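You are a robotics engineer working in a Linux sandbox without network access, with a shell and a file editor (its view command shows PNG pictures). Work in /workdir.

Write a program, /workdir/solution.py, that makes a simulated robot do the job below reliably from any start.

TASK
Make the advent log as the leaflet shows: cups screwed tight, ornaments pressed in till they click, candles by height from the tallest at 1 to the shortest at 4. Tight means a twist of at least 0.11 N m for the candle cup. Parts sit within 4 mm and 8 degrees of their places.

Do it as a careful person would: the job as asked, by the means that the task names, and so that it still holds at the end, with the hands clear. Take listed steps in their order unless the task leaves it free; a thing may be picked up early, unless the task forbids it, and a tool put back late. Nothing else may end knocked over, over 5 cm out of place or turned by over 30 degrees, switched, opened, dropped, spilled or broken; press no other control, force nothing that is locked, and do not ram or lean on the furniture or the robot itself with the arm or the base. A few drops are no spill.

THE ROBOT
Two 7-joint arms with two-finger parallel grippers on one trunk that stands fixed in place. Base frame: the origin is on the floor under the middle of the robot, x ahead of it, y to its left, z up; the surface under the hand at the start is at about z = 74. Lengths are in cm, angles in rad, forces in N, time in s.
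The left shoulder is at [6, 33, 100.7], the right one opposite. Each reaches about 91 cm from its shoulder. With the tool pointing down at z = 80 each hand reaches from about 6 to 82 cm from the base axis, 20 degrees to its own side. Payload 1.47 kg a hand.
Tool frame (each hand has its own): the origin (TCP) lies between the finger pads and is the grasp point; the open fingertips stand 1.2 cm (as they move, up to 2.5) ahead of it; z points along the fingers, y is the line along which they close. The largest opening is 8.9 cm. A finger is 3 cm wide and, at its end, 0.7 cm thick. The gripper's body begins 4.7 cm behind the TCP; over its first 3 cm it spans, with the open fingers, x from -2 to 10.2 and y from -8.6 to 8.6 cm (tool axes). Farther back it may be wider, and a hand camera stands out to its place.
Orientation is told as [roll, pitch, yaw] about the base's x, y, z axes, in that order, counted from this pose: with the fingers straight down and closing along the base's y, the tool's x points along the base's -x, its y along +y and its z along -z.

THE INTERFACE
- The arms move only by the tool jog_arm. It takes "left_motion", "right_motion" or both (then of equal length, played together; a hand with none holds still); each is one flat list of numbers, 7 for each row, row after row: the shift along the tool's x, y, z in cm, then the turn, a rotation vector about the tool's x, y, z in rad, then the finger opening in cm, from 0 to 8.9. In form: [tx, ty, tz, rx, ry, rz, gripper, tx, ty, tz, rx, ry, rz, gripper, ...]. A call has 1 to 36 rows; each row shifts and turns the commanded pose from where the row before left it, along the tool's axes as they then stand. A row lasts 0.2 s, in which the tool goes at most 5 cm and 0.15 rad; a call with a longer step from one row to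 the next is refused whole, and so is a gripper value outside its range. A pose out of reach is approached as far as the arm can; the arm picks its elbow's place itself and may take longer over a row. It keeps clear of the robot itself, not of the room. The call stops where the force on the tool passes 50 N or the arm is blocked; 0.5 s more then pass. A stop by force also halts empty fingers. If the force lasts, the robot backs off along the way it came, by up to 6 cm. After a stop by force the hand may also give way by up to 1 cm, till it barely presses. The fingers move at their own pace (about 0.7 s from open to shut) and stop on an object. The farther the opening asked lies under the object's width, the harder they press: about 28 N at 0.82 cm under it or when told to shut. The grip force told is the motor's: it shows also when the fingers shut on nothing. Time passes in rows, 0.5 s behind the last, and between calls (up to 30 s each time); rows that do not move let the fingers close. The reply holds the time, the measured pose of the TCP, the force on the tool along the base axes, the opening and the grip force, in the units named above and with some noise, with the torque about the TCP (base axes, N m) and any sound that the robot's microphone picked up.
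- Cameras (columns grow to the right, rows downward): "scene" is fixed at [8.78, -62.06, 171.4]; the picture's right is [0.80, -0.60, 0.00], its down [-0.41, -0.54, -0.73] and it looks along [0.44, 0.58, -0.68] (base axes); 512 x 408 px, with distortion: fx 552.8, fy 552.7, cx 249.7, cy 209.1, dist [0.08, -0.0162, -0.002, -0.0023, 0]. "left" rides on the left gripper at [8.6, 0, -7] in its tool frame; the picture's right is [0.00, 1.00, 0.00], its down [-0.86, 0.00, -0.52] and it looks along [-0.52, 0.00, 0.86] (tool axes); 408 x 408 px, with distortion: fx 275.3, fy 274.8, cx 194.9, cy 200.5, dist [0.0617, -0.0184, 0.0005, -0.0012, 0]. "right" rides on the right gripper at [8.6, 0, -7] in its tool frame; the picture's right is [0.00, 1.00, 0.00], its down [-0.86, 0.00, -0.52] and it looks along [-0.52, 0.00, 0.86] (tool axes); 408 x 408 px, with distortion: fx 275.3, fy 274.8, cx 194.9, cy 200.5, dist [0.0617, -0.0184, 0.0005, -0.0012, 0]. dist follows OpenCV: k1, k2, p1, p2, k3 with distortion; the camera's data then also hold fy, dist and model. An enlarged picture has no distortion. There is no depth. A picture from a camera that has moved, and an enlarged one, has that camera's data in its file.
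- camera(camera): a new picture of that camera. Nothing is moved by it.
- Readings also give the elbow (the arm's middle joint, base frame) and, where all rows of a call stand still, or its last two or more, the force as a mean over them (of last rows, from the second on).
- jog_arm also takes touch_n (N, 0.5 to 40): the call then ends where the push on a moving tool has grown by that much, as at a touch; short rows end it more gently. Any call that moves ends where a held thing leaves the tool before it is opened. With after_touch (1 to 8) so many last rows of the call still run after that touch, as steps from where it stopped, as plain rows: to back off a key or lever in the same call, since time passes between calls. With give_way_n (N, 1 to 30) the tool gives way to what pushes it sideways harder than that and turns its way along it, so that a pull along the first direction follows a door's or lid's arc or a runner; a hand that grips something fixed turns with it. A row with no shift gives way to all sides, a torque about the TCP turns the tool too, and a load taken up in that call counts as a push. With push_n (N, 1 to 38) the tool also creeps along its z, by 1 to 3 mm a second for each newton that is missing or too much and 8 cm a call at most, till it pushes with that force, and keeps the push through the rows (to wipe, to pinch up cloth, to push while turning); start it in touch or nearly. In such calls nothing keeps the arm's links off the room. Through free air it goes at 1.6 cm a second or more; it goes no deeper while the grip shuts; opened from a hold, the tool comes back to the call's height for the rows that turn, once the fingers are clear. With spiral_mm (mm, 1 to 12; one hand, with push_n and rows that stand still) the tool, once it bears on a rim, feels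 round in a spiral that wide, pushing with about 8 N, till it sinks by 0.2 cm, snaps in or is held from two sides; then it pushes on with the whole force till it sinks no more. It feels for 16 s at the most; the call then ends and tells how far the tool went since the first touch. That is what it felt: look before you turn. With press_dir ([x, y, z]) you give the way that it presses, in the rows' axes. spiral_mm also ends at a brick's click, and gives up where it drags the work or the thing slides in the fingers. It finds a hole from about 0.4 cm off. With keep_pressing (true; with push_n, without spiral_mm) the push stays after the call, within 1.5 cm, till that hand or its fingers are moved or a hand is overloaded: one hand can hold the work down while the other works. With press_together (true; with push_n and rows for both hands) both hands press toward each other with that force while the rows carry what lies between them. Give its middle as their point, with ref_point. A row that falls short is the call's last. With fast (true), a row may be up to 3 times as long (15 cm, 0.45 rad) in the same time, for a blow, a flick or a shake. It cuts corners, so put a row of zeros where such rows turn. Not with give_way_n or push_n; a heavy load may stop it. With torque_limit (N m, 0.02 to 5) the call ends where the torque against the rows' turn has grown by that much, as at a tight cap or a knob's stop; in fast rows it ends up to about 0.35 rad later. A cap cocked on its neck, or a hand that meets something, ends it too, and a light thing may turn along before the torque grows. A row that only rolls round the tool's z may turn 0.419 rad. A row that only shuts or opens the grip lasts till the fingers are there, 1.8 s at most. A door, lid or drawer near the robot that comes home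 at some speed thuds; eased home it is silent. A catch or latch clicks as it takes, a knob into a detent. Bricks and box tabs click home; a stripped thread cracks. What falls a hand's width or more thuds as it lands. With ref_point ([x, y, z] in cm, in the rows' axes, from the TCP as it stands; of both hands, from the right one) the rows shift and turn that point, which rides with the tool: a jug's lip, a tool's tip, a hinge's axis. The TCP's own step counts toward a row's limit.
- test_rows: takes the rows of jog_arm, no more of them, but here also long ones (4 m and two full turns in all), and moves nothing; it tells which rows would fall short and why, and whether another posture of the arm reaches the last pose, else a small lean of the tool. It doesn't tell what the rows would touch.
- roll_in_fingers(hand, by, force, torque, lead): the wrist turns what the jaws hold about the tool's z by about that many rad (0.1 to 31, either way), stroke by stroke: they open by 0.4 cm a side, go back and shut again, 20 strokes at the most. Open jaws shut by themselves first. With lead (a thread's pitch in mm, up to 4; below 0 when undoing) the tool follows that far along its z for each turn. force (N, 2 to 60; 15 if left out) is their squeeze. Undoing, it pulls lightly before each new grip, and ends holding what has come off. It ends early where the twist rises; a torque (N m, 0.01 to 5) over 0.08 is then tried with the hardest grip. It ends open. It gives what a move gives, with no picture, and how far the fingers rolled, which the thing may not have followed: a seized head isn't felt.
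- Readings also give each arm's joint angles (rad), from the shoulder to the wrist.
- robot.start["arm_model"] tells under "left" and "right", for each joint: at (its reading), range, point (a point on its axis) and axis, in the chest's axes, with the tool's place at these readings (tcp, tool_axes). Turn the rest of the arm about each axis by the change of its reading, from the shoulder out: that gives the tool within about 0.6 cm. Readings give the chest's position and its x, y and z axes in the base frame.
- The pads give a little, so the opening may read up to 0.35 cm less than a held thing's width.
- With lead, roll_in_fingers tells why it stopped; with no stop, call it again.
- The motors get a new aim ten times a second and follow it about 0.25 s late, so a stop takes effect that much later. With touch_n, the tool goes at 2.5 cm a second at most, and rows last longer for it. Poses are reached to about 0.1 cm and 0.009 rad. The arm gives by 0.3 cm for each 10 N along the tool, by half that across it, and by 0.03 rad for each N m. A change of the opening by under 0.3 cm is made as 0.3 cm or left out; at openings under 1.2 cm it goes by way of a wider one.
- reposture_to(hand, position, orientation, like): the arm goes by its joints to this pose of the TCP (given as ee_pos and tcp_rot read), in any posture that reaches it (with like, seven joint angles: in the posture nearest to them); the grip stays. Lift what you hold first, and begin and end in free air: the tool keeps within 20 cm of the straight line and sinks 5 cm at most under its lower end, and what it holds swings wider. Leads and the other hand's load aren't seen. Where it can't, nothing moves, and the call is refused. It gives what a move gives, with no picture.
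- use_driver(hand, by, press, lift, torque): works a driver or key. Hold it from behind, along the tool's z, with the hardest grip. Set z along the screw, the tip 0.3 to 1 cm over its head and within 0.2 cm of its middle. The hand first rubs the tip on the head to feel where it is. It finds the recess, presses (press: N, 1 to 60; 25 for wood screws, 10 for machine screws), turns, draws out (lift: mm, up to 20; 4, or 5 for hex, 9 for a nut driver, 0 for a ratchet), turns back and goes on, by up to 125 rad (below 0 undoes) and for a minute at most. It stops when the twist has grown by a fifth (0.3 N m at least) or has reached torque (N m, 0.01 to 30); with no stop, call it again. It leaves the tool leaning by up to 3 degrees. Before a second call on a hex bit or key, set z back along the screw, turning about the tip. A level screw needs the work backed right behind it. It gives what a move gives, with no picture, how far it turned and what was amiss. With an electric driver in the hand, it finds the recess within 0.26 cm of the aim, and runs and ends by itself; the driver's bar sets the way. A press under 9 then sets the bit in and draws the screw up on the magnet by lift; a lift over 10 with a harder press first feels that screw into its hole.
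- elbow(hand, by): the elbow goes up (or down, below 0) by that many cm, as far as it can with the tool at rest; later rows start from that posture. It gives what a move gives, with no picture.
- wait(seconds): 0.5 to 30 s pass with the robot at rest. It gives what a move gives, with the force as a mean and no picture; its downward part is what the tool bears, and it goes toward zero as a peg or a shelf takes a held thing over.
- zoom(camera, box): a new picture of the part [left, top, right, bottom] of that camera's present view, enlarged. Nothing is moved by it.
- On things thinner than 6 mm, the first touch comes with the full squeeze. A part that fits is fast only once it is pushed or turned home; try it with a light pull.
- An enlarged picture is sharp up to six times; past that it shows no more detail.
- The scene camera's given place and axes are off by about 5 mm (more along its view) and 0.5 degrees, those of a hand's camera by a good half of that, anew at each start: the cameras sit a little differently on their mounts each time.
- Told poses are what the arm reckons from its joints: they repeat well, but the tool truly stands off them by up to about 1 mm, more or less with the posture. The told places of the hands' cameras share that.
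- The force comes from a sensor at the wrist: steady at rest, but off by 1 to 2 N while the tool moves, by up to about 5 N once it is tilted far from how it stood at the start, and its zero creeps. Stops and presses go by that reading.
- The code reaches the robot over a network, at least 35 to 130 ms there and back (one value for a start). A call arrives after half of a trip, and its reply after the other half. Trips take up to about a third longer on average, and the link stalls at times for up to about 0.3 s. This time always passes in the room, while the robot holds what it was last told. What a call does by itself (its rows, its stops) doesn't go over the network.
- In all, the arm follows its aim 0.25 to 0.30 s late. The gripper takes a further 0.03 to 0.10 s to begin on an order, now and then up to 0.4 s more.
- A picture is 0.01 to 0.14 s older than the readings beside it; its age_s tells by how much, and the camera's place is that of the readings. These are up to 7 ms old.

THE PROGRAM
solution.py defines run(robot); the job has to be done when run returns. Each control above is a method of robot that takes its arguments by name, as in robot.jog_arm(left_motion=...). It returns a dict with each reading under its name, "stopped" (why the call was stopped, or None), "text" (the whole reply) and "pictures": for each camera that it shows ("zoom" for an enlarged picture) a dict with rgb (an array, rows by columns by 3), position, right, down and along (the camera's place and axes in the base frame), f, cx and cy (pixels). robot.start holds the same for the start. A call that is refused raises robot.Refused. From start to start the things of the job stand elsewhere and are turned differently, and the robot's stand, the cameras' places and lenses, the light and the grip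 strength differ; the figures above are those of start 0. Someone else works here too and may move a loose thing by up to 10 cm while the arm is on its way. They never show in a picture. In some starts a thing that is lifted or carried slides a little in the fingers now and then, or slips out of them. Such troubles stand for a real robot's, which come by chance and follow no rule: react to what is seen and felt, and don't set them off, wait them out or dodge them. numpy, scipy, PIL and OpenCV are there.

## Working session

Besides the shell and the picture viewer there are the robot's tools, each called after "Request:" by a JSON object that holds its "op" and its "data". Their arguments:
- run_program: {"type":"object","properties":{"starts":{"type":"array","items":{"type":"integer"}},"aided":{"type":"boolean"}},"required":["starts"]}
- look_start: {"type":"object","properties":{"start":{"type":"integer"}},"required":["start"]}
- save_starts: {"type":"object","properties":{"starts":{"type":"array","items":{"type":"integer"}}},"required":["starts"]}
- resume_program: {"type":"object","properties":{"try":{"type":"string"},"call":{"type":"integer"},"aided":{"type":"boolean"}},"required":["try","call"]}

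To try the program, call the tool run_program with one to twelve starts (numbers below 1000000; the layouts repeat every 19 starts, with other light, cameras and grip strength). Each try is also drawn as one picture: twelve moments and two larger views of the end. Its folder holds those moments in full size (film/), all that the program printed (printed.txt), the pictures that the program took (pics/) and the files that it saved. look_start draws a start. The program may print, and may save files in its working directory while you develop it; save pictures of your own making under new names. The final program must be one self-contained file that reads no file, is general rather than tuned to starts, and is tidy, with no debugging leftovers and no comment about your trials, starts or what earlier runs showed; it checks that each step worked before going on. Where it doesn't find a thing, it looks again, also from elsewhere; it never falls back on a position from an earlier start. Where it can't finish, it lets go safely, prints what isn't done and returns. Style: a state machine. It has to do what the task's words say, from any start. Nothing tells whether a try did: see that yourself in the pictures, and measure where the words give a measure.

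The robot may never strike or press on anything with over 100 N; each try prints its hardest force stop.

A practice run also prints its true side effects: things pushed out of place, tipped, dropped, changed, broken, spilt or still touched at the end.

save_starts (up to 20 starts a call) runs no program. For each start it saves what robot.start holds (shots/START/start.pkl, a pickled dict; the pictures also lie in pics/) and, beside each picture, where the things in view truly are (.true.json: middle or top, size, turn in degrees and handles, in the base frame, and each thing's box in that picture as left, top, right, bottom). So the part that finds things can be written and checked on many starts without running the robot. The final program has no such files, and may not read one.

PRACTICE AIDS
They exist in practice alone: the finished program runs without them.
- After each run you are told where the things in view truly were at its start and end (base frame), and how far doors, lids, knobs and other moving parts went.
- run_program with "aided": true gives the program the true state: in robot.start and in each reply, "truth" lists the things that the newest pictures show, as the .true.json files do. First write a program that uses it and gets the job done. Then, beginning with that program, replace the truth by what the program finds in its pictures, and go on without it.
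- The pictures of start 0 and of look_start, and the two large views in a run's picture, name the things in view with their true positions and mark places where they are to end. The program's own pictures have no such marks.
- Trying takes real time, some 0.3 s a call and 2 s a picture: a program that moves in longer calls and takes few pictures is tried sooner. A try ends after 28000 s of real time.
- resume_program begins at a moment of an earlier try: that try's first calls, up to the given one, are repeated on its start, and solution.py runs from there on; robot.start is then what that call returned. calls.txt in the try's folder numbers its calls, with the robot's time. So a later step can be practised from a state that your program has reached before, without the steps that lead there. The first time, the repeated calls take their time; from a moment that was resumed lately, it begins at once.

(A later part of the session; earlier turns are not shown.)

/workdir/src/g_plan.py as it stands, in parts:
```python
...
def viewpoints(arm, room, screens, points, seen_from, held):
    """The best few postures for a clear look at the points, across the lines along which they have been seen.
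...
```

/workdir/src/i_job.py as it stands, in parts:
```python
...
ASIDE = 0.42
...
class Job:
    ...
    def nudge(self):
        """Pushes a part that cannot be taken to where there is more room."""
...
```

Request:
{"op": "run_program", "data": {"starts": [240,246,234,235,242,241,238,244,245,265,259,233], "aided": true}}

```text
start 240: the program ran to its end; ended at 1497 s after 1138 calls; force stops 0; side effects: none; picture: runs/021_start240/film.png
truly, at the start (base frame, cm): log slice middle [63.0, -1.6, 76.6], turned -88.0 degrees; tallest candle middle [66.4, 22.0, 80.6], turned 89.0 degrees; tall candle middle [66.3, 16.0, 79.4], turned 89.0 degrees; short candle middle [71.2, 31.1, 77.7], turned 159.0 degrees; shortest candle middle [59.9, 22.1, 76.9], turned 89.0 degrees; candle cup middle [55.0, 24.8, 77.0], turned -54.0 degrees; candle cup middle [51.2, 14.1, 77.0], turned 44.0 degrees; candle cup middle [70.5, -17.2, 77.0], turned 8.0 degrees; candle cup middle [72.1, -35.6, 75.4], turned -9.0 degrees; frosted cone middle [54.3, -20.0, 77.2], turned -90.0 degrees; frosted cone middle [64.7, -38.4, 75.4], turned -82.0 degrees; wooden toadstool middle [60.8, -20.0, 76.8], turned -90.0 degrees; wooden toadstool middle [54.3, -32.0, 76.8], turned -90.0 degrees; star pick middle [66.5, -15.5, 75.7], turned 55.0 degrees; candle board middle [59.9, 22.1, 74.8], turned -91.0 degrees; pick board middle [60.8, -26.0, 74.8], turned -90.0 degrees
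truly, at the end (base frame, cm): log slice middle [63.0, -1.6, 76.6], turned -88.0 degrees; tallest candle middle [67.5, 3.3, 86.0], turned 69.0 degrees; tall candle middle [67.9, -6.1, 84.7], turned 75.0 degrees; short candle middle [58.5, -6.5, 83.5], turned 126.0 degrees; shortest candle middle [58.1, 2.9, 82.2], turned 66.0 degrees; candle cup middle [58.5, -6.5, 79.9], turned -80.0 degrees; candle cup middle [67.5, 3.3, 79.9], turned 51.0 degrees; candle cup middle [67.9, -6.1, 79.9], turned 20.0 degrees; candle cup middle [58.1, 2.9, 79.9], turned 32.0 degrees; frosted cone middle [70.8, -1.3, 80.2], turned -28.0 degrees; frosted cone middle [55.2, -1.9, 80.2], turned 62.0 degrees; wooden toadstool middle [63.3, -9.4, 79.8], turned -76.0 degrees; wooden toadstool middle [62.7, 6.2, 79.8], turned -63.0 degrees; star pick middle [63.0, -1.6, 82.9], turned 95.0 degrees; pick board middle [60.7, -26.0, 74.8], turned -90.0 degrees; candle board middle [59.9, 22.1, 74.8], turned -91.0 degrees
press: the toadstool did not click
choose: the star is not where it was
The advent log is made.
t 1497 cpu 109

start 246: the program ran to its end; ended at 1226 s after 813 calls; force stops 0; side effects: none; picture: runs/021_start246/film.png
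truly, at the start (base frame, cm): log slice middle [57.0, 0.3, 76.6], turned -89.0 degrees; tallest candle middle [68.4, 24.5, 80.6], turned 100.0 degrees; tall candle middle [69.5, 18.6, 79.4], turned 100.0 degrees; short candle middle [67.3, 30.5, 78.1], turned 100.0 degrees; shortest candle middle [62.0, 23.4, 76.9], turned 100.0 degrees; candle cup middle [54.2, 29.7, 77.0], turned -138.0 degrees; candle cup middle [56.7, 16.3, 77.0], turned 100.0 degrees; candle cup middle [62.9, -26.5, 77.0], turned 52.0 degrees; candle cup middle [68.6, -39.0, 75.4], turned 5.0 degrees; frosted cone middle [54.3, -20.0, 77.2], turned -90.0 degrees; frosted cone middle [72.4, -10.3, 75.4], turned 122.0 degrees; wooden toadstool middle [60.8, -20.0, 76.8], turned -90.0 degrees; wooden toadstool middle [74.0, -25.0, 76.3], turned 26.0 degrees; star pick middle [67.3, -26.0, 79.9], turned -90.0 degrees; candle board middle [62.0, 23.4, 74.8], turned -80.0 degrees; two-hook tree half middle [65.3, -79.9, 85.0], turned -90.0 degrees
truly, at the end (base frame, cm): log slice middle [56.9, 0.3, 76.6], turned -90.0 degrees; tallest candle middle [61.6, 5.1, 86.0], turned 74.0 degrees; tall candle middle [61.7, -4.4, 84.7], turned 81.0 degrees; short candle middle [52.3, -4.4, 83.5], turned 70.0 degrees; shortest candle middle [52.2, 5.0, 82.2], turned 71.0 degrees; candle cup middle [52.2, 5.0, 79.9], turned -157.0 degrees; candle cup middle [52.3, -4.4, 79.9], turned 91.0 degrees; candle cup middle [61.6, 5.1, 79.9], turned 89.0 degrees; candle cup middle [61.7, -4.3, 79.9], turned 8.0 degrees; frosted cone middle [49.1, 0.3, 80.2], turned -64.0 degrees; frosted cone middle [64.7, 0.4, 80.2], turned -90.0 degrees; wooden toadstool middle [57.0, -7.5, 79.8], turned -84.0 degrees; wooden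 toadstool middle [56.9, 8.1, 79.8], turned -148.0 degrees; star pick middle [56.9, 0.3, 82.9], turned -89.0 degrees; pick board middle [60.8, -26.0, 74.8], turned -90.0 degrees; candle board middle [62.0, 23.4, 74.8], turned -80.0 degrees
The advent log is made.
t 1226 cpu 88

start 234: the program ran to its end; ended at 1266 s after 918 calls; force stops 0; side effects: none; picture: runs/021_start234/film.png
truly, at the start (base frame, cm): log slice middle [64.0, -7.1, 76.6], turned 6.0 degrees; tallest candle middle [70.8, 19.1, 80.6], turned 97.0 degrees; tall candle middle [71.5, 13.1, 79.4], turned 97.0 degrees; short candle middle [77.0, 25.7, 77.7], turned 154.0 degrees; shortest candle middle [64.4, 18.3, 76.9], turned 97.0 degrees; candle cup middle [59.7, 25.9, 77.0], turned -179.0 degrees; candle cup middle [59.9, 13.0, 77.0], turned 146.0 degrees; candle cup middle [77.7, -25.4, 75.4], turned -117.0 degrees; candle cup middle [67.5, -30.8, 77.0], turned 80.0 degrees; frosted cone middle [78.2, -30.0, 75.5], turned 51.0 degrees; frosted cone middle [83.0, -43.3, 75.5], turned -71.0 degrees; wooden toadstool middle [65.8, -25.0, 76.8], turned -90.0 degrees; wooden toadstool middle [59.3, -37.0, 76.8], turned -90.0 degrees; star pick middle [72.3, -31.0, 79.9], turned -90.0 degrees; candle board middle [64.4, 18.3, 74.8], turned -83.0 degrees
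truly, at the end (base frame, cm): log slice middle [64.0, -7.2, 76.6], turned 6.0 degrees; tallest candle middle [58.9, -3.0, 86.0], turned 66.0 degrees; tall candle middle [68.2, -2.0, 84.7], turned 89.0 degrees; short candle middle [69.2, -11.4, 83.5], turned 114.0 degrees; shortest candle middle [59.9, -12.4, 82.2], turned 77.0 degrees; candle cup middle [59.9, -12.4, 79.9], turned 160.0 degrees; candle cup middle [58.9, -3.0, 79.9], turned 134.0 degrees; candle cup middle [68.2, -2.0, 79.9], turned -84.0 degrees; candle cup middle [69.2, -11.3, 79.9], turned 101.0 degrees; frosted cone middle [64.9, -14.9, 80.2], turned 179.0 degrees; frosted cone middle [63.2, 0.6, 80.2], turned 129.0 degrees; wooden toadstool middle [56.3, -8.0, 79.9], turned -76.0 degrees; wooden toadstool middle [71.8, -6.3, 79.8], turned -81.0 degrees; star pick middle [64.0, -7.2, 82.9], turned 7.0 degrees; pick board middle [65.8, -31.0, 74.8], turned -90.0 degrees; candle board middle [64.4, 18.3, 74.8], turned -83.0 degrees
The advent log is made.
t 1266 cpu 85

start 235: the program ran to its end; ended at 1282 s after 902 calls; force stops 0; side effects: none; picture: runs/021_start235/film.png
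truly, at the start (base frame, cm): log slice middle [52.7, 8.2, 76.6], turned 76.0 degrees; tallest candle middle [67.3, 32.0, 80.6], turned 90.0 degrees; tall candle middle [67.3, 26.0, 79.4], turned 90.0 degrees; short candle middle [71.0, 42.1, 77.7], turned -155.0 degrees; shortest candle middle [60.8, 32.0, 76.9], turned 90.0 degrees; candle cup middle [56.9, 44.7, 75.4], turned -15.0 degrees; candle cup middle [54.6, 29.5, 77.0], turned 50.0 degrees; candle cup middle [67.3, -10.0, 77.0], turned 90.0 degrees; candle cup middle [67.3, -22.0, 77.0], turned 90.0 degrees; frosted cone middle [77.8, -21.9, 75.4], turned 51.0 degrees; frosted cone middle [60.8, -22.0, 77.2], turned -90.0 degrees; wooden toadstool middle [60.8, -10.0, 76.8], turned -90.0 degrees; wooden toadstool middle [50.5, -16.3, 76.8], turned 145.0 degrees; star pick middle [67.3, -16.0, 79.9], turned -90.0 degrees; two-hook tree half middle [65.3, -70.0, 85.0], turned -90.0 degrees; candle board middle [60.8, 32.0, 74.8], turned -90.0 degrees
truly, at the end (base frame, cm): log slice middle [52.7, 8.2, 76.6], turned 75.0 degrees; tallest candle middle [47.0, 4.8, 86.0], turned 60.0 degrees; tall candle middle [49.4, 14.0, 84.7], turned 79.0 degrees; short candle middle [58.4, 11.6, 83.5], turned 177.0 degrees; shortest candle middle [56.1, 2.5, 82.2], turned 59.0 degrees; candle cup middle [58.5, 11.6, 79.9], turned -119.0 degrees; candle cup middle [49.4, 14.0, 79.9], turned 41.0 degrees; candle cup middle [47.0, 4.9, 79.9], turned 112.0 degrees; candle cup middle [56.1, 2.5, 79.9], turned 112.0 degrees; frosted cone middle [45.2, 10.2, 80.2], turned -70.0 degrees; frosted cone middle [60.3, 6.2, 80.2], turned -70.0 degrees; wooden toadstool middle [50.7, 0.7, 79.8], turned -81.0 degrees; wooden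 toadstool middle [54.7, 15.8, 79.8], turned 162.0 degrees; star pick middle [52.7, 8.2, 82.9], turned -105.0 degrees; candle board middle [60.8, 32.0, 74.8], turned -90.0 degrees; pick board middle [60.8, -16.0, 74.8], turned -90.0 degrees
grasp: the cup has slipped out
press: the toadstool did not click
The advent log is made.
t 1282 cpu 92

start 242: the program ran to its end; ended at 1359 s after 1007 calls; force stops 0; side effects: none; picture: runs/021_start242/film.png
truly, at the start (base frame, cm): log slice middle [61.6, 8.6, 76.6], turned -89.0 degrees; tallest candle middle [66.3, 31.9, 80.6], turned 92.0 degrees; tall candle middle [66.5, 25.9, 79.4], turned 92.0 degrees; short candle middle [66.0, 37.9, 78.1], turned 92.0 degrees; shortest candle middle [59.8, 31.7, 76.9], turned 92.0 degrees; candle cup middle [53.2, 34.6, 77.0], turned 161.0 degrees; candle cup middle [46.0, 27.3, 75.4], turned 90.0 degrees; candle cup middle [70.3, -7.0, 77.0], turned 86.0 degrees; candle cup middle [75.1, -21.0, 75.4], turned 93.0 degrees; frosted cone middle [48.8, -8.0, 75.4], turned -140.0 degrees; frosted cone middle [60.9, -21.0, 77.2], turned -89.0 degrees; wooden toadstool middle [60.7, -9.0, 76.8], turned -89.0 degrees; wooden toadstool middle [49.8, -25.6, 75.7], turned -144.0 degrees; star pick middle [67.3, -14.9, 79.9], turned -89.0 degrees; two-hook tree half middle [65.3, -69.9, 85.0], turned -90.0 degrees; candle board middle [59.8, 31.7, 74.8], turned -88.0 degrees
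truly, at the end (base frame, cm): log slice middle [61.5, 8.5, 76.6], turned -90.0 degrees; tallest candle middle [66.2, 13.2, 86.0], turned 78.0 degrees; tall candle middle [66.3, 3.8, 84.7], turned 66.0 degrees; short candle middle [56.9, 3.8, 83.5], turned 50.0 degrees; shortest candle middle [56.8, 13.2, 82.2], turned 79.0 degrees; candle cup middle [66.2, 13.2, 79.9], turned 150.0 degrees; candle cup middle [66.3, 3.8, 79.9], turned -31.0 degrees; candle cup middle [56.9, 3.8, 79.9], turned 110.0 degrees; candle cup middle [56.8, 13.2, 79.9], turned 121.0 degrees; frosted cone middle [69.3, 8.5, 80.2], turned 75.0 degrees; frosted cone middle [53.7, 8.4, 80.2], turned -64.0 degrees; wooden toadstool middle [61.5, 16.3, 79.8], turned -71.0 degrees; wooden toadstool middle [61.6, 0.7, 79.9], turned -103.0 degrees; star pick middle [61.5, 8.5, 82.9], turned -89.0 degrees; candle board middle [59.7, 31.7, 74.8], turned -88.0 degrees; pick board middle [60.8, -15.0, 74.8], turned -89.0 degrees
approach: no free way for the left arm
carry: no free way for the left arm
The advent log is made.
t 1359 cpu 103

start 241: the program ran to its end; ended at 1257 s after 848 calls; force stops 1, the hardest at 50 N; side effects: none; picture: runs/021_start241/film.png
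truly, at the start (base frame, cm): log slice middle [64.8, 3.8, 76.6], turned -93.0 degrees; tallest candle middle [72.3, 27.0, 80.6], turned 90.0 degrees; tall candle middle [72.3, 21.0, 79.4], turned 90.0 degrees; short candle middle [76.4, 36.9, 77.7], turned 147.0 degrees; shortest candle middle [65.8, 27.0, 76.9], turned 90.0 degrees; candle cup middle [63.0, 39.9, 75.4], turned 2.0 degrees; candle cup middle [53.9, 19.0, 75.9], turned 113.0 degrees; candle cup middle [67.9, -22.4, 77.0], turned 122.0 degrees; candle cup middle [72.8, -27.4, 77.0], turned 94.0 degrees; frosted cone middle [59.0, -16.4, 77.2], turned -86.0 degrees; frosted cone middle [66.3, -27.9, 77.2], turned -86.0 degrees; wooden toadstool middle [50.4, -24.2, 75.8], turned -167.0 degrees; wooden toadstool middle [59.9, -28.4, 76.8], turned -86.0 degrees; star pick middle [83.1, -25.6, 74.7], turned -61.0 degrees; candle board middle [65.8, 27.0, 74.8], turned -90.0 degrees; pick board middle [65.9, -21.9, 74.8], turned -86.0 degrees
truly, at the end (base frame, cm): log slice middle [64.7, 3.7, 76.6], turned -93.0 degrees; tallest candle middle [69.7, 8.2, 86.0], turned 67.0 degrees; tall candle middle [69.2, -1.2, 84.7], turned 65.0 degrees; short candle middle [59.8, -0.7, 83.5], turned 112.0 degrees; shortest candle middle [60.3, 8.6, 82.2], turned 74.0 degrees; candle cup middle [69.7, 8.2, 79.9], turned -67.0 degrees; candle cup middle [60.3, 8.7, 79.9], turned -178.0 degrees; candle cup middle [59.8, -0.7, 79.9], turned 159.0 degrees; candle cup middle [69.2, -1.2, 79.9], turned 112.0 degrees; frosted cone middle [72.5, 3.4, 80.2], turned -124.0 degrees; frosted cone middle [56.9, 4.1, 80.2], turned -51.0 degrees; wooden toadstool middle [64.4, -4.0, 79.8], turned 136.0 degrees; wooden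 toadstool middle [65.1, 11.5, 79.8], turned -10.0 degrees; star pick middle [64.7, 3.7, 82.9], turned -92.0 degrees; candle board middle [65.8, 27.0, 74.8], turned -90.0 degrees; pick board middle [65.9, -21.9, 74.8], turned -86.0 degrees
nudge: no way to take the star
The advent log is made.
t 1257 cpu 74

start 238: the program ran to its end; ended at 1326 s after 884 calls; force stops 0; side effects: none; picture: runs/021_start238/film.png
truly, at the start (base frame, cm): log slice middle [63.5, 4.7, 76.6], turned -179.0 degrees; tallest candle middle [74.8, 26.8, 80.6], turned 87.0 degrees; tall candle middle [74.5, 20.8, 79.4], turned 87.0 degrees; short candle middle [75.1, 32.8, 78.1], turned 87.0 degrees; shortest candle middle [68.3, 27.1, 76.9], turned 87.0 degrees; candle cup middle [66.6, 36.1, 77.0], turned 45.0 degrees; candle cup middle [61.5, 24.5, 77.0], turned -104.0 degrees; candle cup middle [78.2, -21.5, 75.4], turned -78.0 degrees; candle cup middle [72.4, -30.3, 77.0], turned -78.0 degrees; frosted cone middle [58.6, -10.2, 75.5], turned 9.0 degrees; frosted cone middle [65.3, -28.5, 77.2], turned -83.0 degrees; wooden toadstool middle [63.9, -16.6, 76.8], turned -83.0 degrees; wooden toadstool middle [58.9, -29.3, 76.8], turned -83.0 degrees; star pick middle [68.1, -7.2, 75.7], turned 176.0 degrees; two-hook tree half middle [70.3, -74.9, 85.0], turned -90.0 degrees; candle board middle [68.3, 27.1, 74.8], turned -93.0 degrees
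truly, at the end (base frame, cm): log slice middle [63.4, 4.8, 76.6], turned -178.0 degrees; tallest candle middle [68.2, 0.3, 86.0], turned 71.0 degrees; tall candle middle [58.8, -0.1, 84.7], turned 71.0 degrees; short candle middle [58.5, 9.3, 83.5], turned 64.0 degrees; shortest candle middle [67.9, 9.7, 82.2], turned 66.0 degrees; candle cup middle [58.8, -0.1, 79.9], turned 22.0 degrees; candle cup middle [67.9, 9.7, 79.9], turned -124.0 degrees; candle cup middle [68.2, 0.3, 79.9], turned -22.0 degrees; candle cup middle [58.5, 9.3, 79.9], turned -35.0 degrees; frosted cone middle [63.1, 12.6, 80.2], turned 156.0 degrees; frosted cone middle [63.6, -3.0, 80.2], turned -71.0 degrees; wooden toadstool middle [55.6, 4.5, 79.8], turned -68.0 degrees; wooden toadstool middle [71.1, 5.1, 79.8], turned -19.0 degrees; star pick middle [63.4, 4.8, 82.9], turned -179.0 degrees; pick board middle [64.6, -22.6, 74.8], turned -83.0 degrees; candle board middle [68.3, 27.1, 74.8], turned -93.0 degrees
grasp: the cup was not caught well
choose: the star is not where it was
The advent log is made.
t 1326 cpu 87

start 244: the program ran to its end; ended at 1232 s after 870 calls; force stops 0; side effects: none; picture: runs/021_start244/film.png
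truly, at the start (base frame, cm): log slice middle [59.8, -7.0, 76.6], turned -90.0 degrees; tallest candle middle [67.6, 20.3, 80.6], turned 78.0 degrees; tall candle middle [66.3, 14.4, 79.4], turned 78.0 degrees; short candle middle [68.8, 26.1, 78.1], turned 78.0 degrees; shortest candle middle [61.2, 21.6, 76.9], turned 78.0 degrees; candle cup middle [56.9, 24.9, 77.0], turned 39.0 degrees; candle cup middle [53.5, 10.6, 75.4], turned 175.0 degrees; candle cup middle [69.1, -20.1, 75.9], turned 131.0 degrees; candle cup middle [66.9, -34.8, 77.0], turned 89.0 degrees; frosted cone middle [47.5, -29.7, 75.5], turned 147.0 degrees; frosted cone middle [60.8, -37.0, 77.2], turned -90.0 degrees; wooden toadstool middle [60.8, -25.0, 76.8], turned -90.0 degrees; wooden toadstool middle [54.3, -37.0, 76.8], turned -90.0 degrees; star pick middle [51.4, -20.0, 74.7], turned -67.0 degrees; pick board middle [60.8, -31.0, 74.8], turned -90.0 degrees; candle board middle [61.2, 21.6, 74.8], turned -102.0 degrees
truly, at the end (base frame, cm): log slice middle [59.8, -6.9, 76.6], turned -90.0 degrees; tallest candle middle [64.5, -2.2, 86.0], turned 50.0 degrees; tall candle middle [64.5, -11.7, 84.7], turned 53.0 degrees; short candle middle [55.1, -11.6, 83.5], turned 32.0 degrees; shortest candle middle [55.1, -2.2, 82.2], turned 55.0 degrees; candle cup middle [55.1, -2.2, 79.9], turned 23.0 degrees; candle cup middle [64.5, -2.2, 79.9], turned -134.0 degrees; candle cup middle [55.1, -11.6, 79.9], turned 107.0 degrees; candle cup middle [64.5, -11.6, 79.9], turned 124.0 degrees; frosted cone middle [52.0, -6.9, 80.2], turned 123.0 degrees; frosted cone middle [67.6, -6.9, 80.2], turned -60.0 degrees; wooden toadstool middle [59.8, 0.9, 79.8], turned -70.0 degrees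; wooden toadstool middle [59.8, -14.7, 79.8], turned -66.0 degrees; star pick middle [59.8, -6.9, 82.9], turned 89.0 degrees; pick board middle [61.1, -31.4, 74.8], turned -89.0 degrees; candle board middle [61.2, 21.6, 74.8], turned -102.0 degrees
grasp: the star was not caught well
The advent log is made.
t 1232 cpu 82

start 245: the program ran to its end; ended at 1479 s after 981 calls; force stops 0; side effects: none; picture: runs/021_start245/film.png
truly, at the start (base frame, cm): log slice middle [68.7, 3.2, 76.6], turned -88.0 degrees; tallest candle middle [73.5, 27.7, 80.6], turned 93.0 degrees; tall candle middle [73.8, 21.7, 79.4], turned 93.0 degrees; short candle middle [73.2, 33.7, 78.1], turned 93.0 degrees; shortest candle middle [67.0, 27.4, 76.9], turned 93.0 degrees; candle cup middle [61.6, 34.3, 77.0], turned -61.0 degrees; candle cup middle [61.3, 23.2, 77.0], turned 173.0 degrees; candle cup middle [80.4, -16.4, 75.4], turned -77.0 degrees; candle cup middle [68.0, -22.1, 77.0], turned 100.0 degrees; frosted cone middle [51.0, -13.2, 75.4], turned 176.0 degrees; frosted cone middle [65.8, -27.0, 77.2], turned -90.0 degrees; wooden toadstool middle [51.8, -17.6, 76.3], turned 152.0 degrees; wooden toadstool middle [61.0, -32.4, 75.7], turned -18.0 degrees; star pick middle [72.3, -21.0, 79.9], turned -90.0 degrees; pick board middle [65.8, -21.0, 74.8], turned -90.0 degrees; candle board middle [67.0, 27.4, 74.8], turned -87.0 degrees
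truly, at the end (base frame, cm): log slice middle [68.7, 3.0, 76.6], turned -88.0 degrees; tallest candle middle [73.3, 7.8, 86.0], turned 77.0 degrees; tall candle middle [73.5, -1.5, 84.7], turned 61.0 degrees; short candle middle [64.1, -1.8, 83.5], turned 57.0 degrees; shortest candle middle [63.9, 7.6, 82.2], turned 78.0 degrees; candle cup middle [73.3, 7.9, 79.9], turned -51.0 degrees; candle cup middle [64.2, -1.8, 79.9], turned 161.0 degrees; candle cup middle [73.6, -1.5, 79.9], turned -178.0 degrees; candle cup middle [63.9, 7.6, 79.9], turned 137.0 degrees; frosted cone middle [60.9, 2.8, 80.2], turned -99.0 degrees; frosted cone middle [76.5, 3.3, 80.2], turned -22.0 degrees; wooden toadstool middle [68.9, -4.8, 79.8], turned -43.0 degrees; wooden toadstool middle [68.5, 10.8, 79.8], turned -118.0 degrees; star pick middle [68.7, 3.0, 82.9], turned -76.0 degrees; candle board middle [67.0, 27.4, 74.8], turned -87.0 degrees; pick board middle [65.8, -21.0, 74.8], turned -90.0 degrees
press: the star did not click
The advent log is made.
t 1479 cpu 78

start 265: the program ran to its end; ended at 1364 s after 903 calls; force stops 0; side effects: none; picture: runs/021_start265/film.png
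truly, at the start (base frame, cm): log slice middle [57.0, 0.3, 76.6], turned -89.0 degrees; tallest candle middle [68.4, 24.5, 80.6], turned 100.0 degrees; tall candle middle [69.5, 18.6, 79.4], turned 100.0 degrees; short candle middle [67.3, 30.5, 78.1], turned 100.0 degrees; shortest candle middle [62.0, 23.4, 76.9], turned 100.0 degrees; candle cup middle [54.2, 29.7, 77.0], turned -138.0 degrees; candle cup middle [56.7, 16.3, 77.0], turned 100.0 degrees; candle cup middle [62.9, -26.5, 77.0], turned 52.0 degrees; candle cup middle [68.6, -39.0, 75.4], turned 5.0 degrees; frosted cone middle [54.3, -20.0, 77.2], turned -90.0 degrees; frosted cone middle [72.4, -10.3, 75.4], turned 122.0 degrees; wooden toadstool middle [60.8, -20.0, 76.8], turned -90.0 degrees; wooden toadstool middle [74.0, -25.0, 76.3], turned 26.0 degrees; star pick middle [67.3, -26.0, 79.9], turned -90.0 degrees; candle board middle [62.0, 23.4, 74.8], turned -80.0 degrees; pick board middle [60.8, -26.0, 74.8], turned -90.0 degrees
truly, at the end (base frame, cm): log slice middle [57.1, 0.2, 76.6], turned -90.0 degrees; tallest candle middle [61.7, 4.9, 86.0], turned 82.0 degrees; tall candle middle [61.8, -4.5, 84.7], turned 85.0 degrees; short candle middle [52.4, -4.6, 83.5], turned 63.0 degrees; shortest candle middle [52.3, 4.8, 82.2], turned 73.0 degrees; candle cup middle [52.3, 4.8, 79.9], turned -154.0 degrees; candle cup middle [52.4, -4.6, 79.9], turned 86.0 degrees; candle cup middle [61.7, 4.9, 79.9], turned 86.0 degrees; candle cup middle [61.8, -4.5, 79.9], turned 2.0 degrees; frosted cone middle [64.9, 0.2, 80.2], turned -72.0 degrees; frosted cone middle [49.3, 0.1, 80.2], turned 150.0 degrees; wooden toadstool middle [57.1, -7.6, 79.8], turned -77.0 degrees; wooden toadstool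 middle [57.0, 8.0, 79.8], turned 2.0 degrees; star pick middle [57.1, 0.2, 82.9], turned -90.0 degrees; pick board middle [60.8, -26.0, 74.8], turned -90.0 degrees; candle board middle [62.0, 23.4, 74.8], turned -80.0 degrees
grasp: the cup was not caught well
The advent log is made.
t 1364 cpu 93

start 259: the program ran to its end; ended at 1277 s after 888 calls; force stops 0; side effects: none; picture: runs/021_start259/film.png
truly, at the start (base frame, cm): log slice middle [63.0, -1.6, 76.6], turned -88.0 degrees; tallest candle middle [66.4, 22.0, 80.6], turned 89.0 degrees; tall candle middle [66.3, 16.0, 79.4], turned 89.0 degrees; short candle middle [71.2, 31.1, 77.7], turned 159.0 degrees; shortest candle middle [59.9, 22.1, 76.9], turned 89.0 degrees; candle cup middle [55.0, 24.8, 77.0], turned -54.0 degrees; candle cup middle [51.2, 14.1, 77.0], turned 44.0 degrees; candle cup middle [70.5, -17.2, 77.0], turned 8.0 degrees; candle cup middle [72.1, -35.6, 75.4], turned -9.0 degrees; frosted cone middle [54.3, -20.0, 77.2], turned -90.0 degrees; frosted cone middle [64.7, -38.4, 75.4], turned -82.0 degrees; wooden toadstool middle [60.8, -20.0, 76.8], turned -90.0 degrees; wooden toadstool middle [54.3, -32.0, 76.8], turned -90.0 degrees; star pick middle [66.5, -15.5, 75.7], turned 55.0 degrees; candle board middle [59.9, 22.1, 74.8], turned -91.0 degrees; pick board middle [60.8, -26.0, 74.8], turned -90.0 degrees
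truly, at the end (base frame, cm): log slice middle [62.9, -1.6, 76.6], turned -87.0 degrees; tallest candle middle [67.4, 3.3, 86.0], turned 74.0 degrees; tall candle middle [67.8, -6.1, 84.7], turned 79.0 degrees; short candle middle [58.4, -6.5, 83.5], turned 118.0 degrees; shortest candle middle [58.0, 2.9, 82.2], turned 65.0 degrees; candle cup middle [67.4, 3.3, 79.9], turned -61.0 degrees; candle cup middle [58.0, 2.9, 79.9], turned 50.0 degrees; candle cup middle [67.8, -6.1, 79.9], turned 29.0 degrees; candle cup middle [58.4, -6.5, 79.9], turned 29.0 degrees; frosted cone middle [70.7, -1.2, 80.2], turned -15.0 degrees; frosted cone middle [55.1, -2.0, 80.2], turned 63.0 degrees; wooden toadstool middle [63.2, -9.4, 79.8], turned -77.0 degrees; wooden toadstool middle [62.5, 6.2, 79.8], turned -52.0 degrees; star pick middle [62.9, -1.6, 82.9], turned 93.0 degrees; pick board middle [60.7, -26.1, 74.8], turned -90.0 degrees; candle board middle [59.9, 22.1, 74.8], turned -91.0 degrees
The advent log is made.
t 1277 cpu 84

start 233: the program ran to its end; ended at 1446 s after 947 calls; force stops 0; side effects: none; picture: runs/021_start233/film.png
truly, at the start (base frame, cm): log slice middle [60.1, -0.8, 76.6], turned -95.0 degrees; tallest candle middle [67.3, 22.0, 80.6], turned 90.0 degrees; tall candle middle [67.3, 16.0, 79.4], turned 90.0 degrees; short candle middle [63.1, 32.1, 77.7], turned -97.0 degrees; shortest candle middle [60.8, 22.0, 76.9], turned 90.0 degrees; candle cup middle [56.2, 27.3, 77.0], turned -80.0 degrees; candle cup middle [56.8, 16.4, 77.0], turned 84.0 degrees; candle cup middle [74.1, -21.3, 75.4], turned 114.0 degrees; candle cup middle [67.3, -32.0, 77.0], turned 90.0 degrees; frosted cone middle [47.2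, -21.1, 75.4], turned 149.0 degrees; frosted cone middle [75.1, -34.0, 75.5], turned -81.0 degrees; wooden toadstool middle [60.8, -20.0, 76.8], turned -90.0 degrees; wooden toadstool middle [54.3, -32.0, 76.8], turned -90.0 degrees; star pick middle [67.3, -26.0, 79.9], turned -90.0 degrees; two-hook tree half middle [65.3, -79.9, 85.0], turned -90.0 degrees; candle board middle [60.8, 22.0, 74.8], turned -90.0 degrees
truly, at the end (base frame, cm): log slice middle [60.1, -0.8, 76.6], turned -95.0 degrees; tallest candle middle [65.1, 3.5, 86.0], turned 75.0 degrees; tall candle middle [64.3, -5.9, 84.7], turned 78.0 degrees; short candle middle [55.0, -5.0, 83.5], turned -142.0 degrees; shortest candle middle [55.8, 4.3, 82.2], turned 75.0 degrees; candle cup middle [65.2, 3.5, 79.9], turned -88.0 degrees; candle cup middle [55.0, -5.0, 79.9], turned 75.0 degrees; candle cup middle [64.3, -5.9, 79.9], turned 136.0 degrees; candle cup middle [55.8, 4.3, 79.9], turned 118.0 degrees; frosted cone middle [52.3, -0.1, 80.2], turned -153.0 degrees; frosted cone middle [67.8, -1.5, 80.2], turned -80.0 degrees; wooden toadstool middle [60.8, 7.0, 79.8], turned -69.0 degrees; wooden toadstool middle [59.4, -8.5, 79.8], turned -72.0 degrees; star pick middle [60.1, -0.8, 82.9], turned -95.0 degrees; pick board middle [60.8, -26.0, 74.8], turned -90.0 degrees; candle board middle [60.8, 22.0, 74.8], turned -90.0 degrees
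grasp: the cup was not caught well
release: the cone did not stay where it was put
The advent log is made.
t 1446 cpu 105
```

```bash
cd /workdir; rm -rf src_019_backup; cp -r src src_021_backup
show(){ awk -v p="$2" '{a[NR]=$0} $0~p && !f{f=NR} END{for(i=f-'$3';i<=f+'$4';i++) print a[i]}' runs/021_start$1/dbg.txt | sed 's/^      //; s/ Tz [-0-9.]*//; s/stopped in row \([0-9]*\) ([a-z]*)/r\1/' | cut -c1-${5:-170}; }; grep -E 'PLAN star|(confirm|inhand).*star|!!|^PRESS|^SURVEY' runs/021_start245/dbg.txt | tail -14 | cut -c1-190; show 245 'star did not click' 27 0 130
```

```text
PRESS t=1004 cpu=53
PRESS t=1098 cpu=57
  PLAN star [ 72. -21.  83.] 0 right -> SLOT [68.6  3.  77.9] lean 22 w 0.79 hold [0.52 0.   9.58] cost 1.8 = 1.4 0.2 0.2
  confirm d44 star moved [-0.02 -0.04  0.  ] c [ 72.27 -21.03  79.95] err [-0.03 -0.03  0.05] tilt 0.0 true 0 [5.88 6.17]
  inhand d45 star foot moved [-0.08  0.02 -0.09] axis [-0.25  0.13] yaw -0.8 c [68.63  2.98 85.67] err [ 0.03 -0.02 -0.03] tilt 0.3 true 0 [16.65 19.99]
  confirm d46 star moved [ 0.01  0.   -0.  ] c [68.7   3.01 82.94] err [ 0.    0.01 -0.06] tilt 0.0 true 0 [5.74 6.09]
PRESS t=1172 cpu=61
  confirm d47 star moved [-0.06  0.03 -0.  ] c [68.65  3.04 82.94] err [-0.05  0.04 -0.06] tilt 0.0 true 0 [7.6  7.87]
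  !! press Trouble('the star did not click')
SURVEY t=1199 cpu=62
  confirm d48 star moved [ 0.    0.04 -0.  ] c [68.69  3.02 82.94] err [-0.01 -0.08 -0.06] tilt 0.0 true 0 [29.25 32.69]
PRESS t=1242 cpu=66
  confirm d49 star moved [ 0.01  0.04 -0.  ] c [68.7   3.02 82.94] err [ 0.   -0.08 -0.06] tilt 0.0 true 0 [8.32 8.67]
  confirm d70 star moved [-0.01  0.01  0.  ] c [68.69  3.   82.85] err [-0.01 -0.   -0.05] tilt 0.0 true 0 [28.96 32.65]
PRESS t=1172 cpu=61
#747 1173 rep l  [36.06, 32.88, 105.38] [ -0. -24. -20.] F [-0.7, -0.2, -0.2] w 8.89 ('q', array([-0.16, -0.96,  0.02,  2.65,  0.2
#748 1174 jog r  [68.92, -0.03, 93.99] [  0. -22.  92.] F [0.6, 0.0, 0.1] w 0.0   
#749 1176 rep r  [67.29, 3.08, 94.35] [ -0.  13. 176.] F [0.4, -0.1, 0.4] w 0.0 ('q', array([ 0.56,  0.77,  0.03,  1.06, -0.17,  1
  confirm d47 star moved [-0.06  0.03 -0.  ] c [68.65  3.04 82.94] err [-0.05  0.04 -0.06] tilt 0.0 true 0 [7.6  7.87]
#751 1178 jog r  [68.13, 3.11, 91.42] [  0.  13. 176.] F [0.4, 0.0, 0.2] w 0.0   
#752 1181 jog r {'touch_n': 3} [68.18, 3.12, 90.83] [  0.  13. 176.] F [0.5, -0.1, 0.8] w 0.0  r8: TOUCH 
#753 1181 jog r  [68.23, 3.0, 90.77] [  0.  13. 176.] F [0.2, 0.0, 3.6] w 0.0   
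#754 1182 jog r  [68.08, 3.05, 90.27] [  0.  13. 176.] F [0.2, 0.9, 0.2] w 0.0   
#755 1183 jog r  [68.19, 3.08, 90.21] [  0.  13. 176.] F [0.2, 1.2, 1.4] w 0.0   
#756 1184 jog r  [68.28, 3.1, 90.14] [  0.  13. 176.] F [-0.1, 1.8, 4.9] w 0.0   
#757 1185 jog r  [68.22, 3.07, 90.13] [ -0.  13. 176.] F [0.3, 2.8, 7.6] w 0.0   
#758 1186 jog r  [68.17, 3.06, 90.12] [ -0.  14. 176.] F [0.3, 3.1, 8.8] w 0.0   
#759 1187 jog r  [68.21, 3.06, 90.12] [ -0.  14. 176.] F [-0.3, 2.8, 11.8] w 0.0   
#760 1188 jog r  [68.16, 3.08, 90.12] [ -0.  14. 176.] F [-0.1, 3.5, 13.8] w 0.0   
#761 1188 jog r  [68.17, 3.07, 90.12] [ -1.  14. 176.] F [0.0, 4.6, 16.4] w 0.0   
#762 1189 jog r  [68.2, 3.07, 90.12] [ -1.  14. 176.] F [-0.5, 4.9, 18.0] w 0.0   
#763 1190 jog r  [68.25, 3.07, 90.1] [ -1.  14. 176.] F [-0.6, 5.1, 20.9] w 0.0   
#764 1191 jog r  [68.13, 3.06, 90.1] [ -1.  15. 176.] F [-0.3, 6.4, 23.1] w 0.0   
#765 1192 jog r  [68.15, 3.06, 90.1] [ -1.  15. 176.] F [-0.8, 6.7, 25.9] w 0.0   
#766 1192 jog r  [68.18, 3.06, 90.1] [ -1.  15. 176.] F [-0.8, 7.7, 27.5] w 0.0   
#767 1193 jog r  [68.24, 3.06, 90.11] [ -1.  15. 176.] F [-0.7, 7.9, 30.1] w 0.0   
#768 1194 jog r  [68.15, 3.02, 90.1] [ -1.  15. 176.] F [-0.3, 9.3, 31.7] w 0.0   
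#769 1195 jog r  [68.15, 3.04, 90.1] [ -1.  15. 176.] F [0.2, 2.4, 2.1] w 0.0  r1: the arm was blocked (hand on something outside)
#770 1196 jog r  [68.2, 2.94, 90.66] [ -0.  13. 175.] F [0.5, 0.1, 0.5] w 0.0   
#771 1197 jog r  [68.18, 2.98, 90.71] [ -0.  13. 175.] F [0.5, 0.0, 0.3] w 0.0   
#772 1199 jog r  [67.38, 3.09, 94.35] [ -0.  13. 175.] F [0.4, -0.3, -0.1] w 0.0   
  !! press Trouble('the star did not click')
```

```bash
cd /workdir; cat > sh.sh <<'E'
#!/bin/bash
# sh.sh RUN START PATTERN BEFORE AFTER [WIDTH]
awk -v p="$3" '{a[NR]=$0} $0~p && !f{f=NR} END{for(i=f-'$4';i<=f+'$5';i++) print a[i]}' runs/$1_start$2/dbg.txt | sed 's/^      //; s/ Tz [-0-9.]*//; s/stopped in row \([0-9]*\) ([a-z]*)/r\1/; s/(.q., array(//' | cut -c1-${6:-170}
E
chmod +x sh.sh; grep -n -i 'passed\|50 N\|blocked' runs/021_start241/dbg.txt | cut -c1-250; ./sh.sh 021 241 'passed|blocked|50 N' 12 4
```

```text
586:      #550 854 jog l  [64.97, 11.57, 84.55] [  1.  -1. -57.] F [0.1, 0.1, -0.1] Tz 0.0 w 0.0  stopped in row 1 (left): the force on the tool passed its limit at 50 N (the readings are from after the stop) ['heard: snap']
#538 843 rep l  [65.03, 11.61, 88.34] [  0.  -0. -57.] F [0.1, 0.3, -0.6] w 0.0 [ 0.33,  0.61,  0.02,  1.43, -0.01,  1.1 ,  2.5 ]))  
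  confirm d40 toadstool moved [ 0.24 -0.01  0.  ] c [65.26 11.57 80.3 ] err [0.06 0.07 0.  ] tilt 0.0 true 1 [6.85 7.24]
#540 844 jog l  [65.03, 11.65, 85.76] [  0.  -0. -57.] F [0.3, 0.1, -0.4] w 0.0   
#541 846 jog l {'touch_n': 3} [65.1, 11.6, 85.12] [  0.  -0. -57.] F [0.0, 0.5, -0.2] w 0.0  r8: TOUCH 
#542 847 jog l  [65.14, 11.59, 85.12] [  0.  -0. -57.] F [-0.1, 0.7, 2.2] w 0.0   
#543 848 jog l  [65.23, 11.5, 85.11] [  0.  -0. -57.] F [0.4, 0.6, 5.6] w 0.0   
#544 849 jog l  [65.15, 11.52, 85.11] [  0.  -1. -57.] F [-0.2, 0.5, 7.8] w 0.0   
#545 850 jog l  [65.16, 11.44, 85.07] [  1.  -1. -57.] F [0.0, 0.8, 11.1] w 0.0   
#546 851 jog l  [65.09, 11.51, 85.05] [  1.  -1. -57.] F [-0.1, 0.6, 13.1] w 0.0   
#547 852 jog l  [65.08, 11.6, 84.98] [  1.  -1. -57.] F [-0.2, 0.8, 15.7] w 0.0   
#548 852 jog l  [65.07, 11.6, 84.93] [  1.  -1. -57.] F [-0.3, 1.1, 18.6] w 0.0   
#549 853 jog l  [65.11, 11.58, 84.9] [  1.  -1. -57.] F [-0.5, 1.0, 20.6] w 0.0   
#550 854 jog l  [64.97, 11.57, 84.55] [  1.  -1. -57.] F [0.1, 0.1, -0.1] w 0.0  r1: the force on the tool passed its limit at 50 N (the readings are from after the stop)
#551 856 jog l  [65.18, 11.51, 84.67] [  0.   0. -57.] F [0.0, 0.1, -0.4] w 0.0   
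#552 857 jog l  [65.17, 11.51, 84.67] [  0.   0. -57.] F [0.1, 0.2, -0.4] w 0.0   
#553 858 jog l  [65.17, 11.48, 88.33] [  0.   0. -57.] F [-0.2, 0.6, -0.8] w 0.0   
CHOOSE t=858 cpu=52
```

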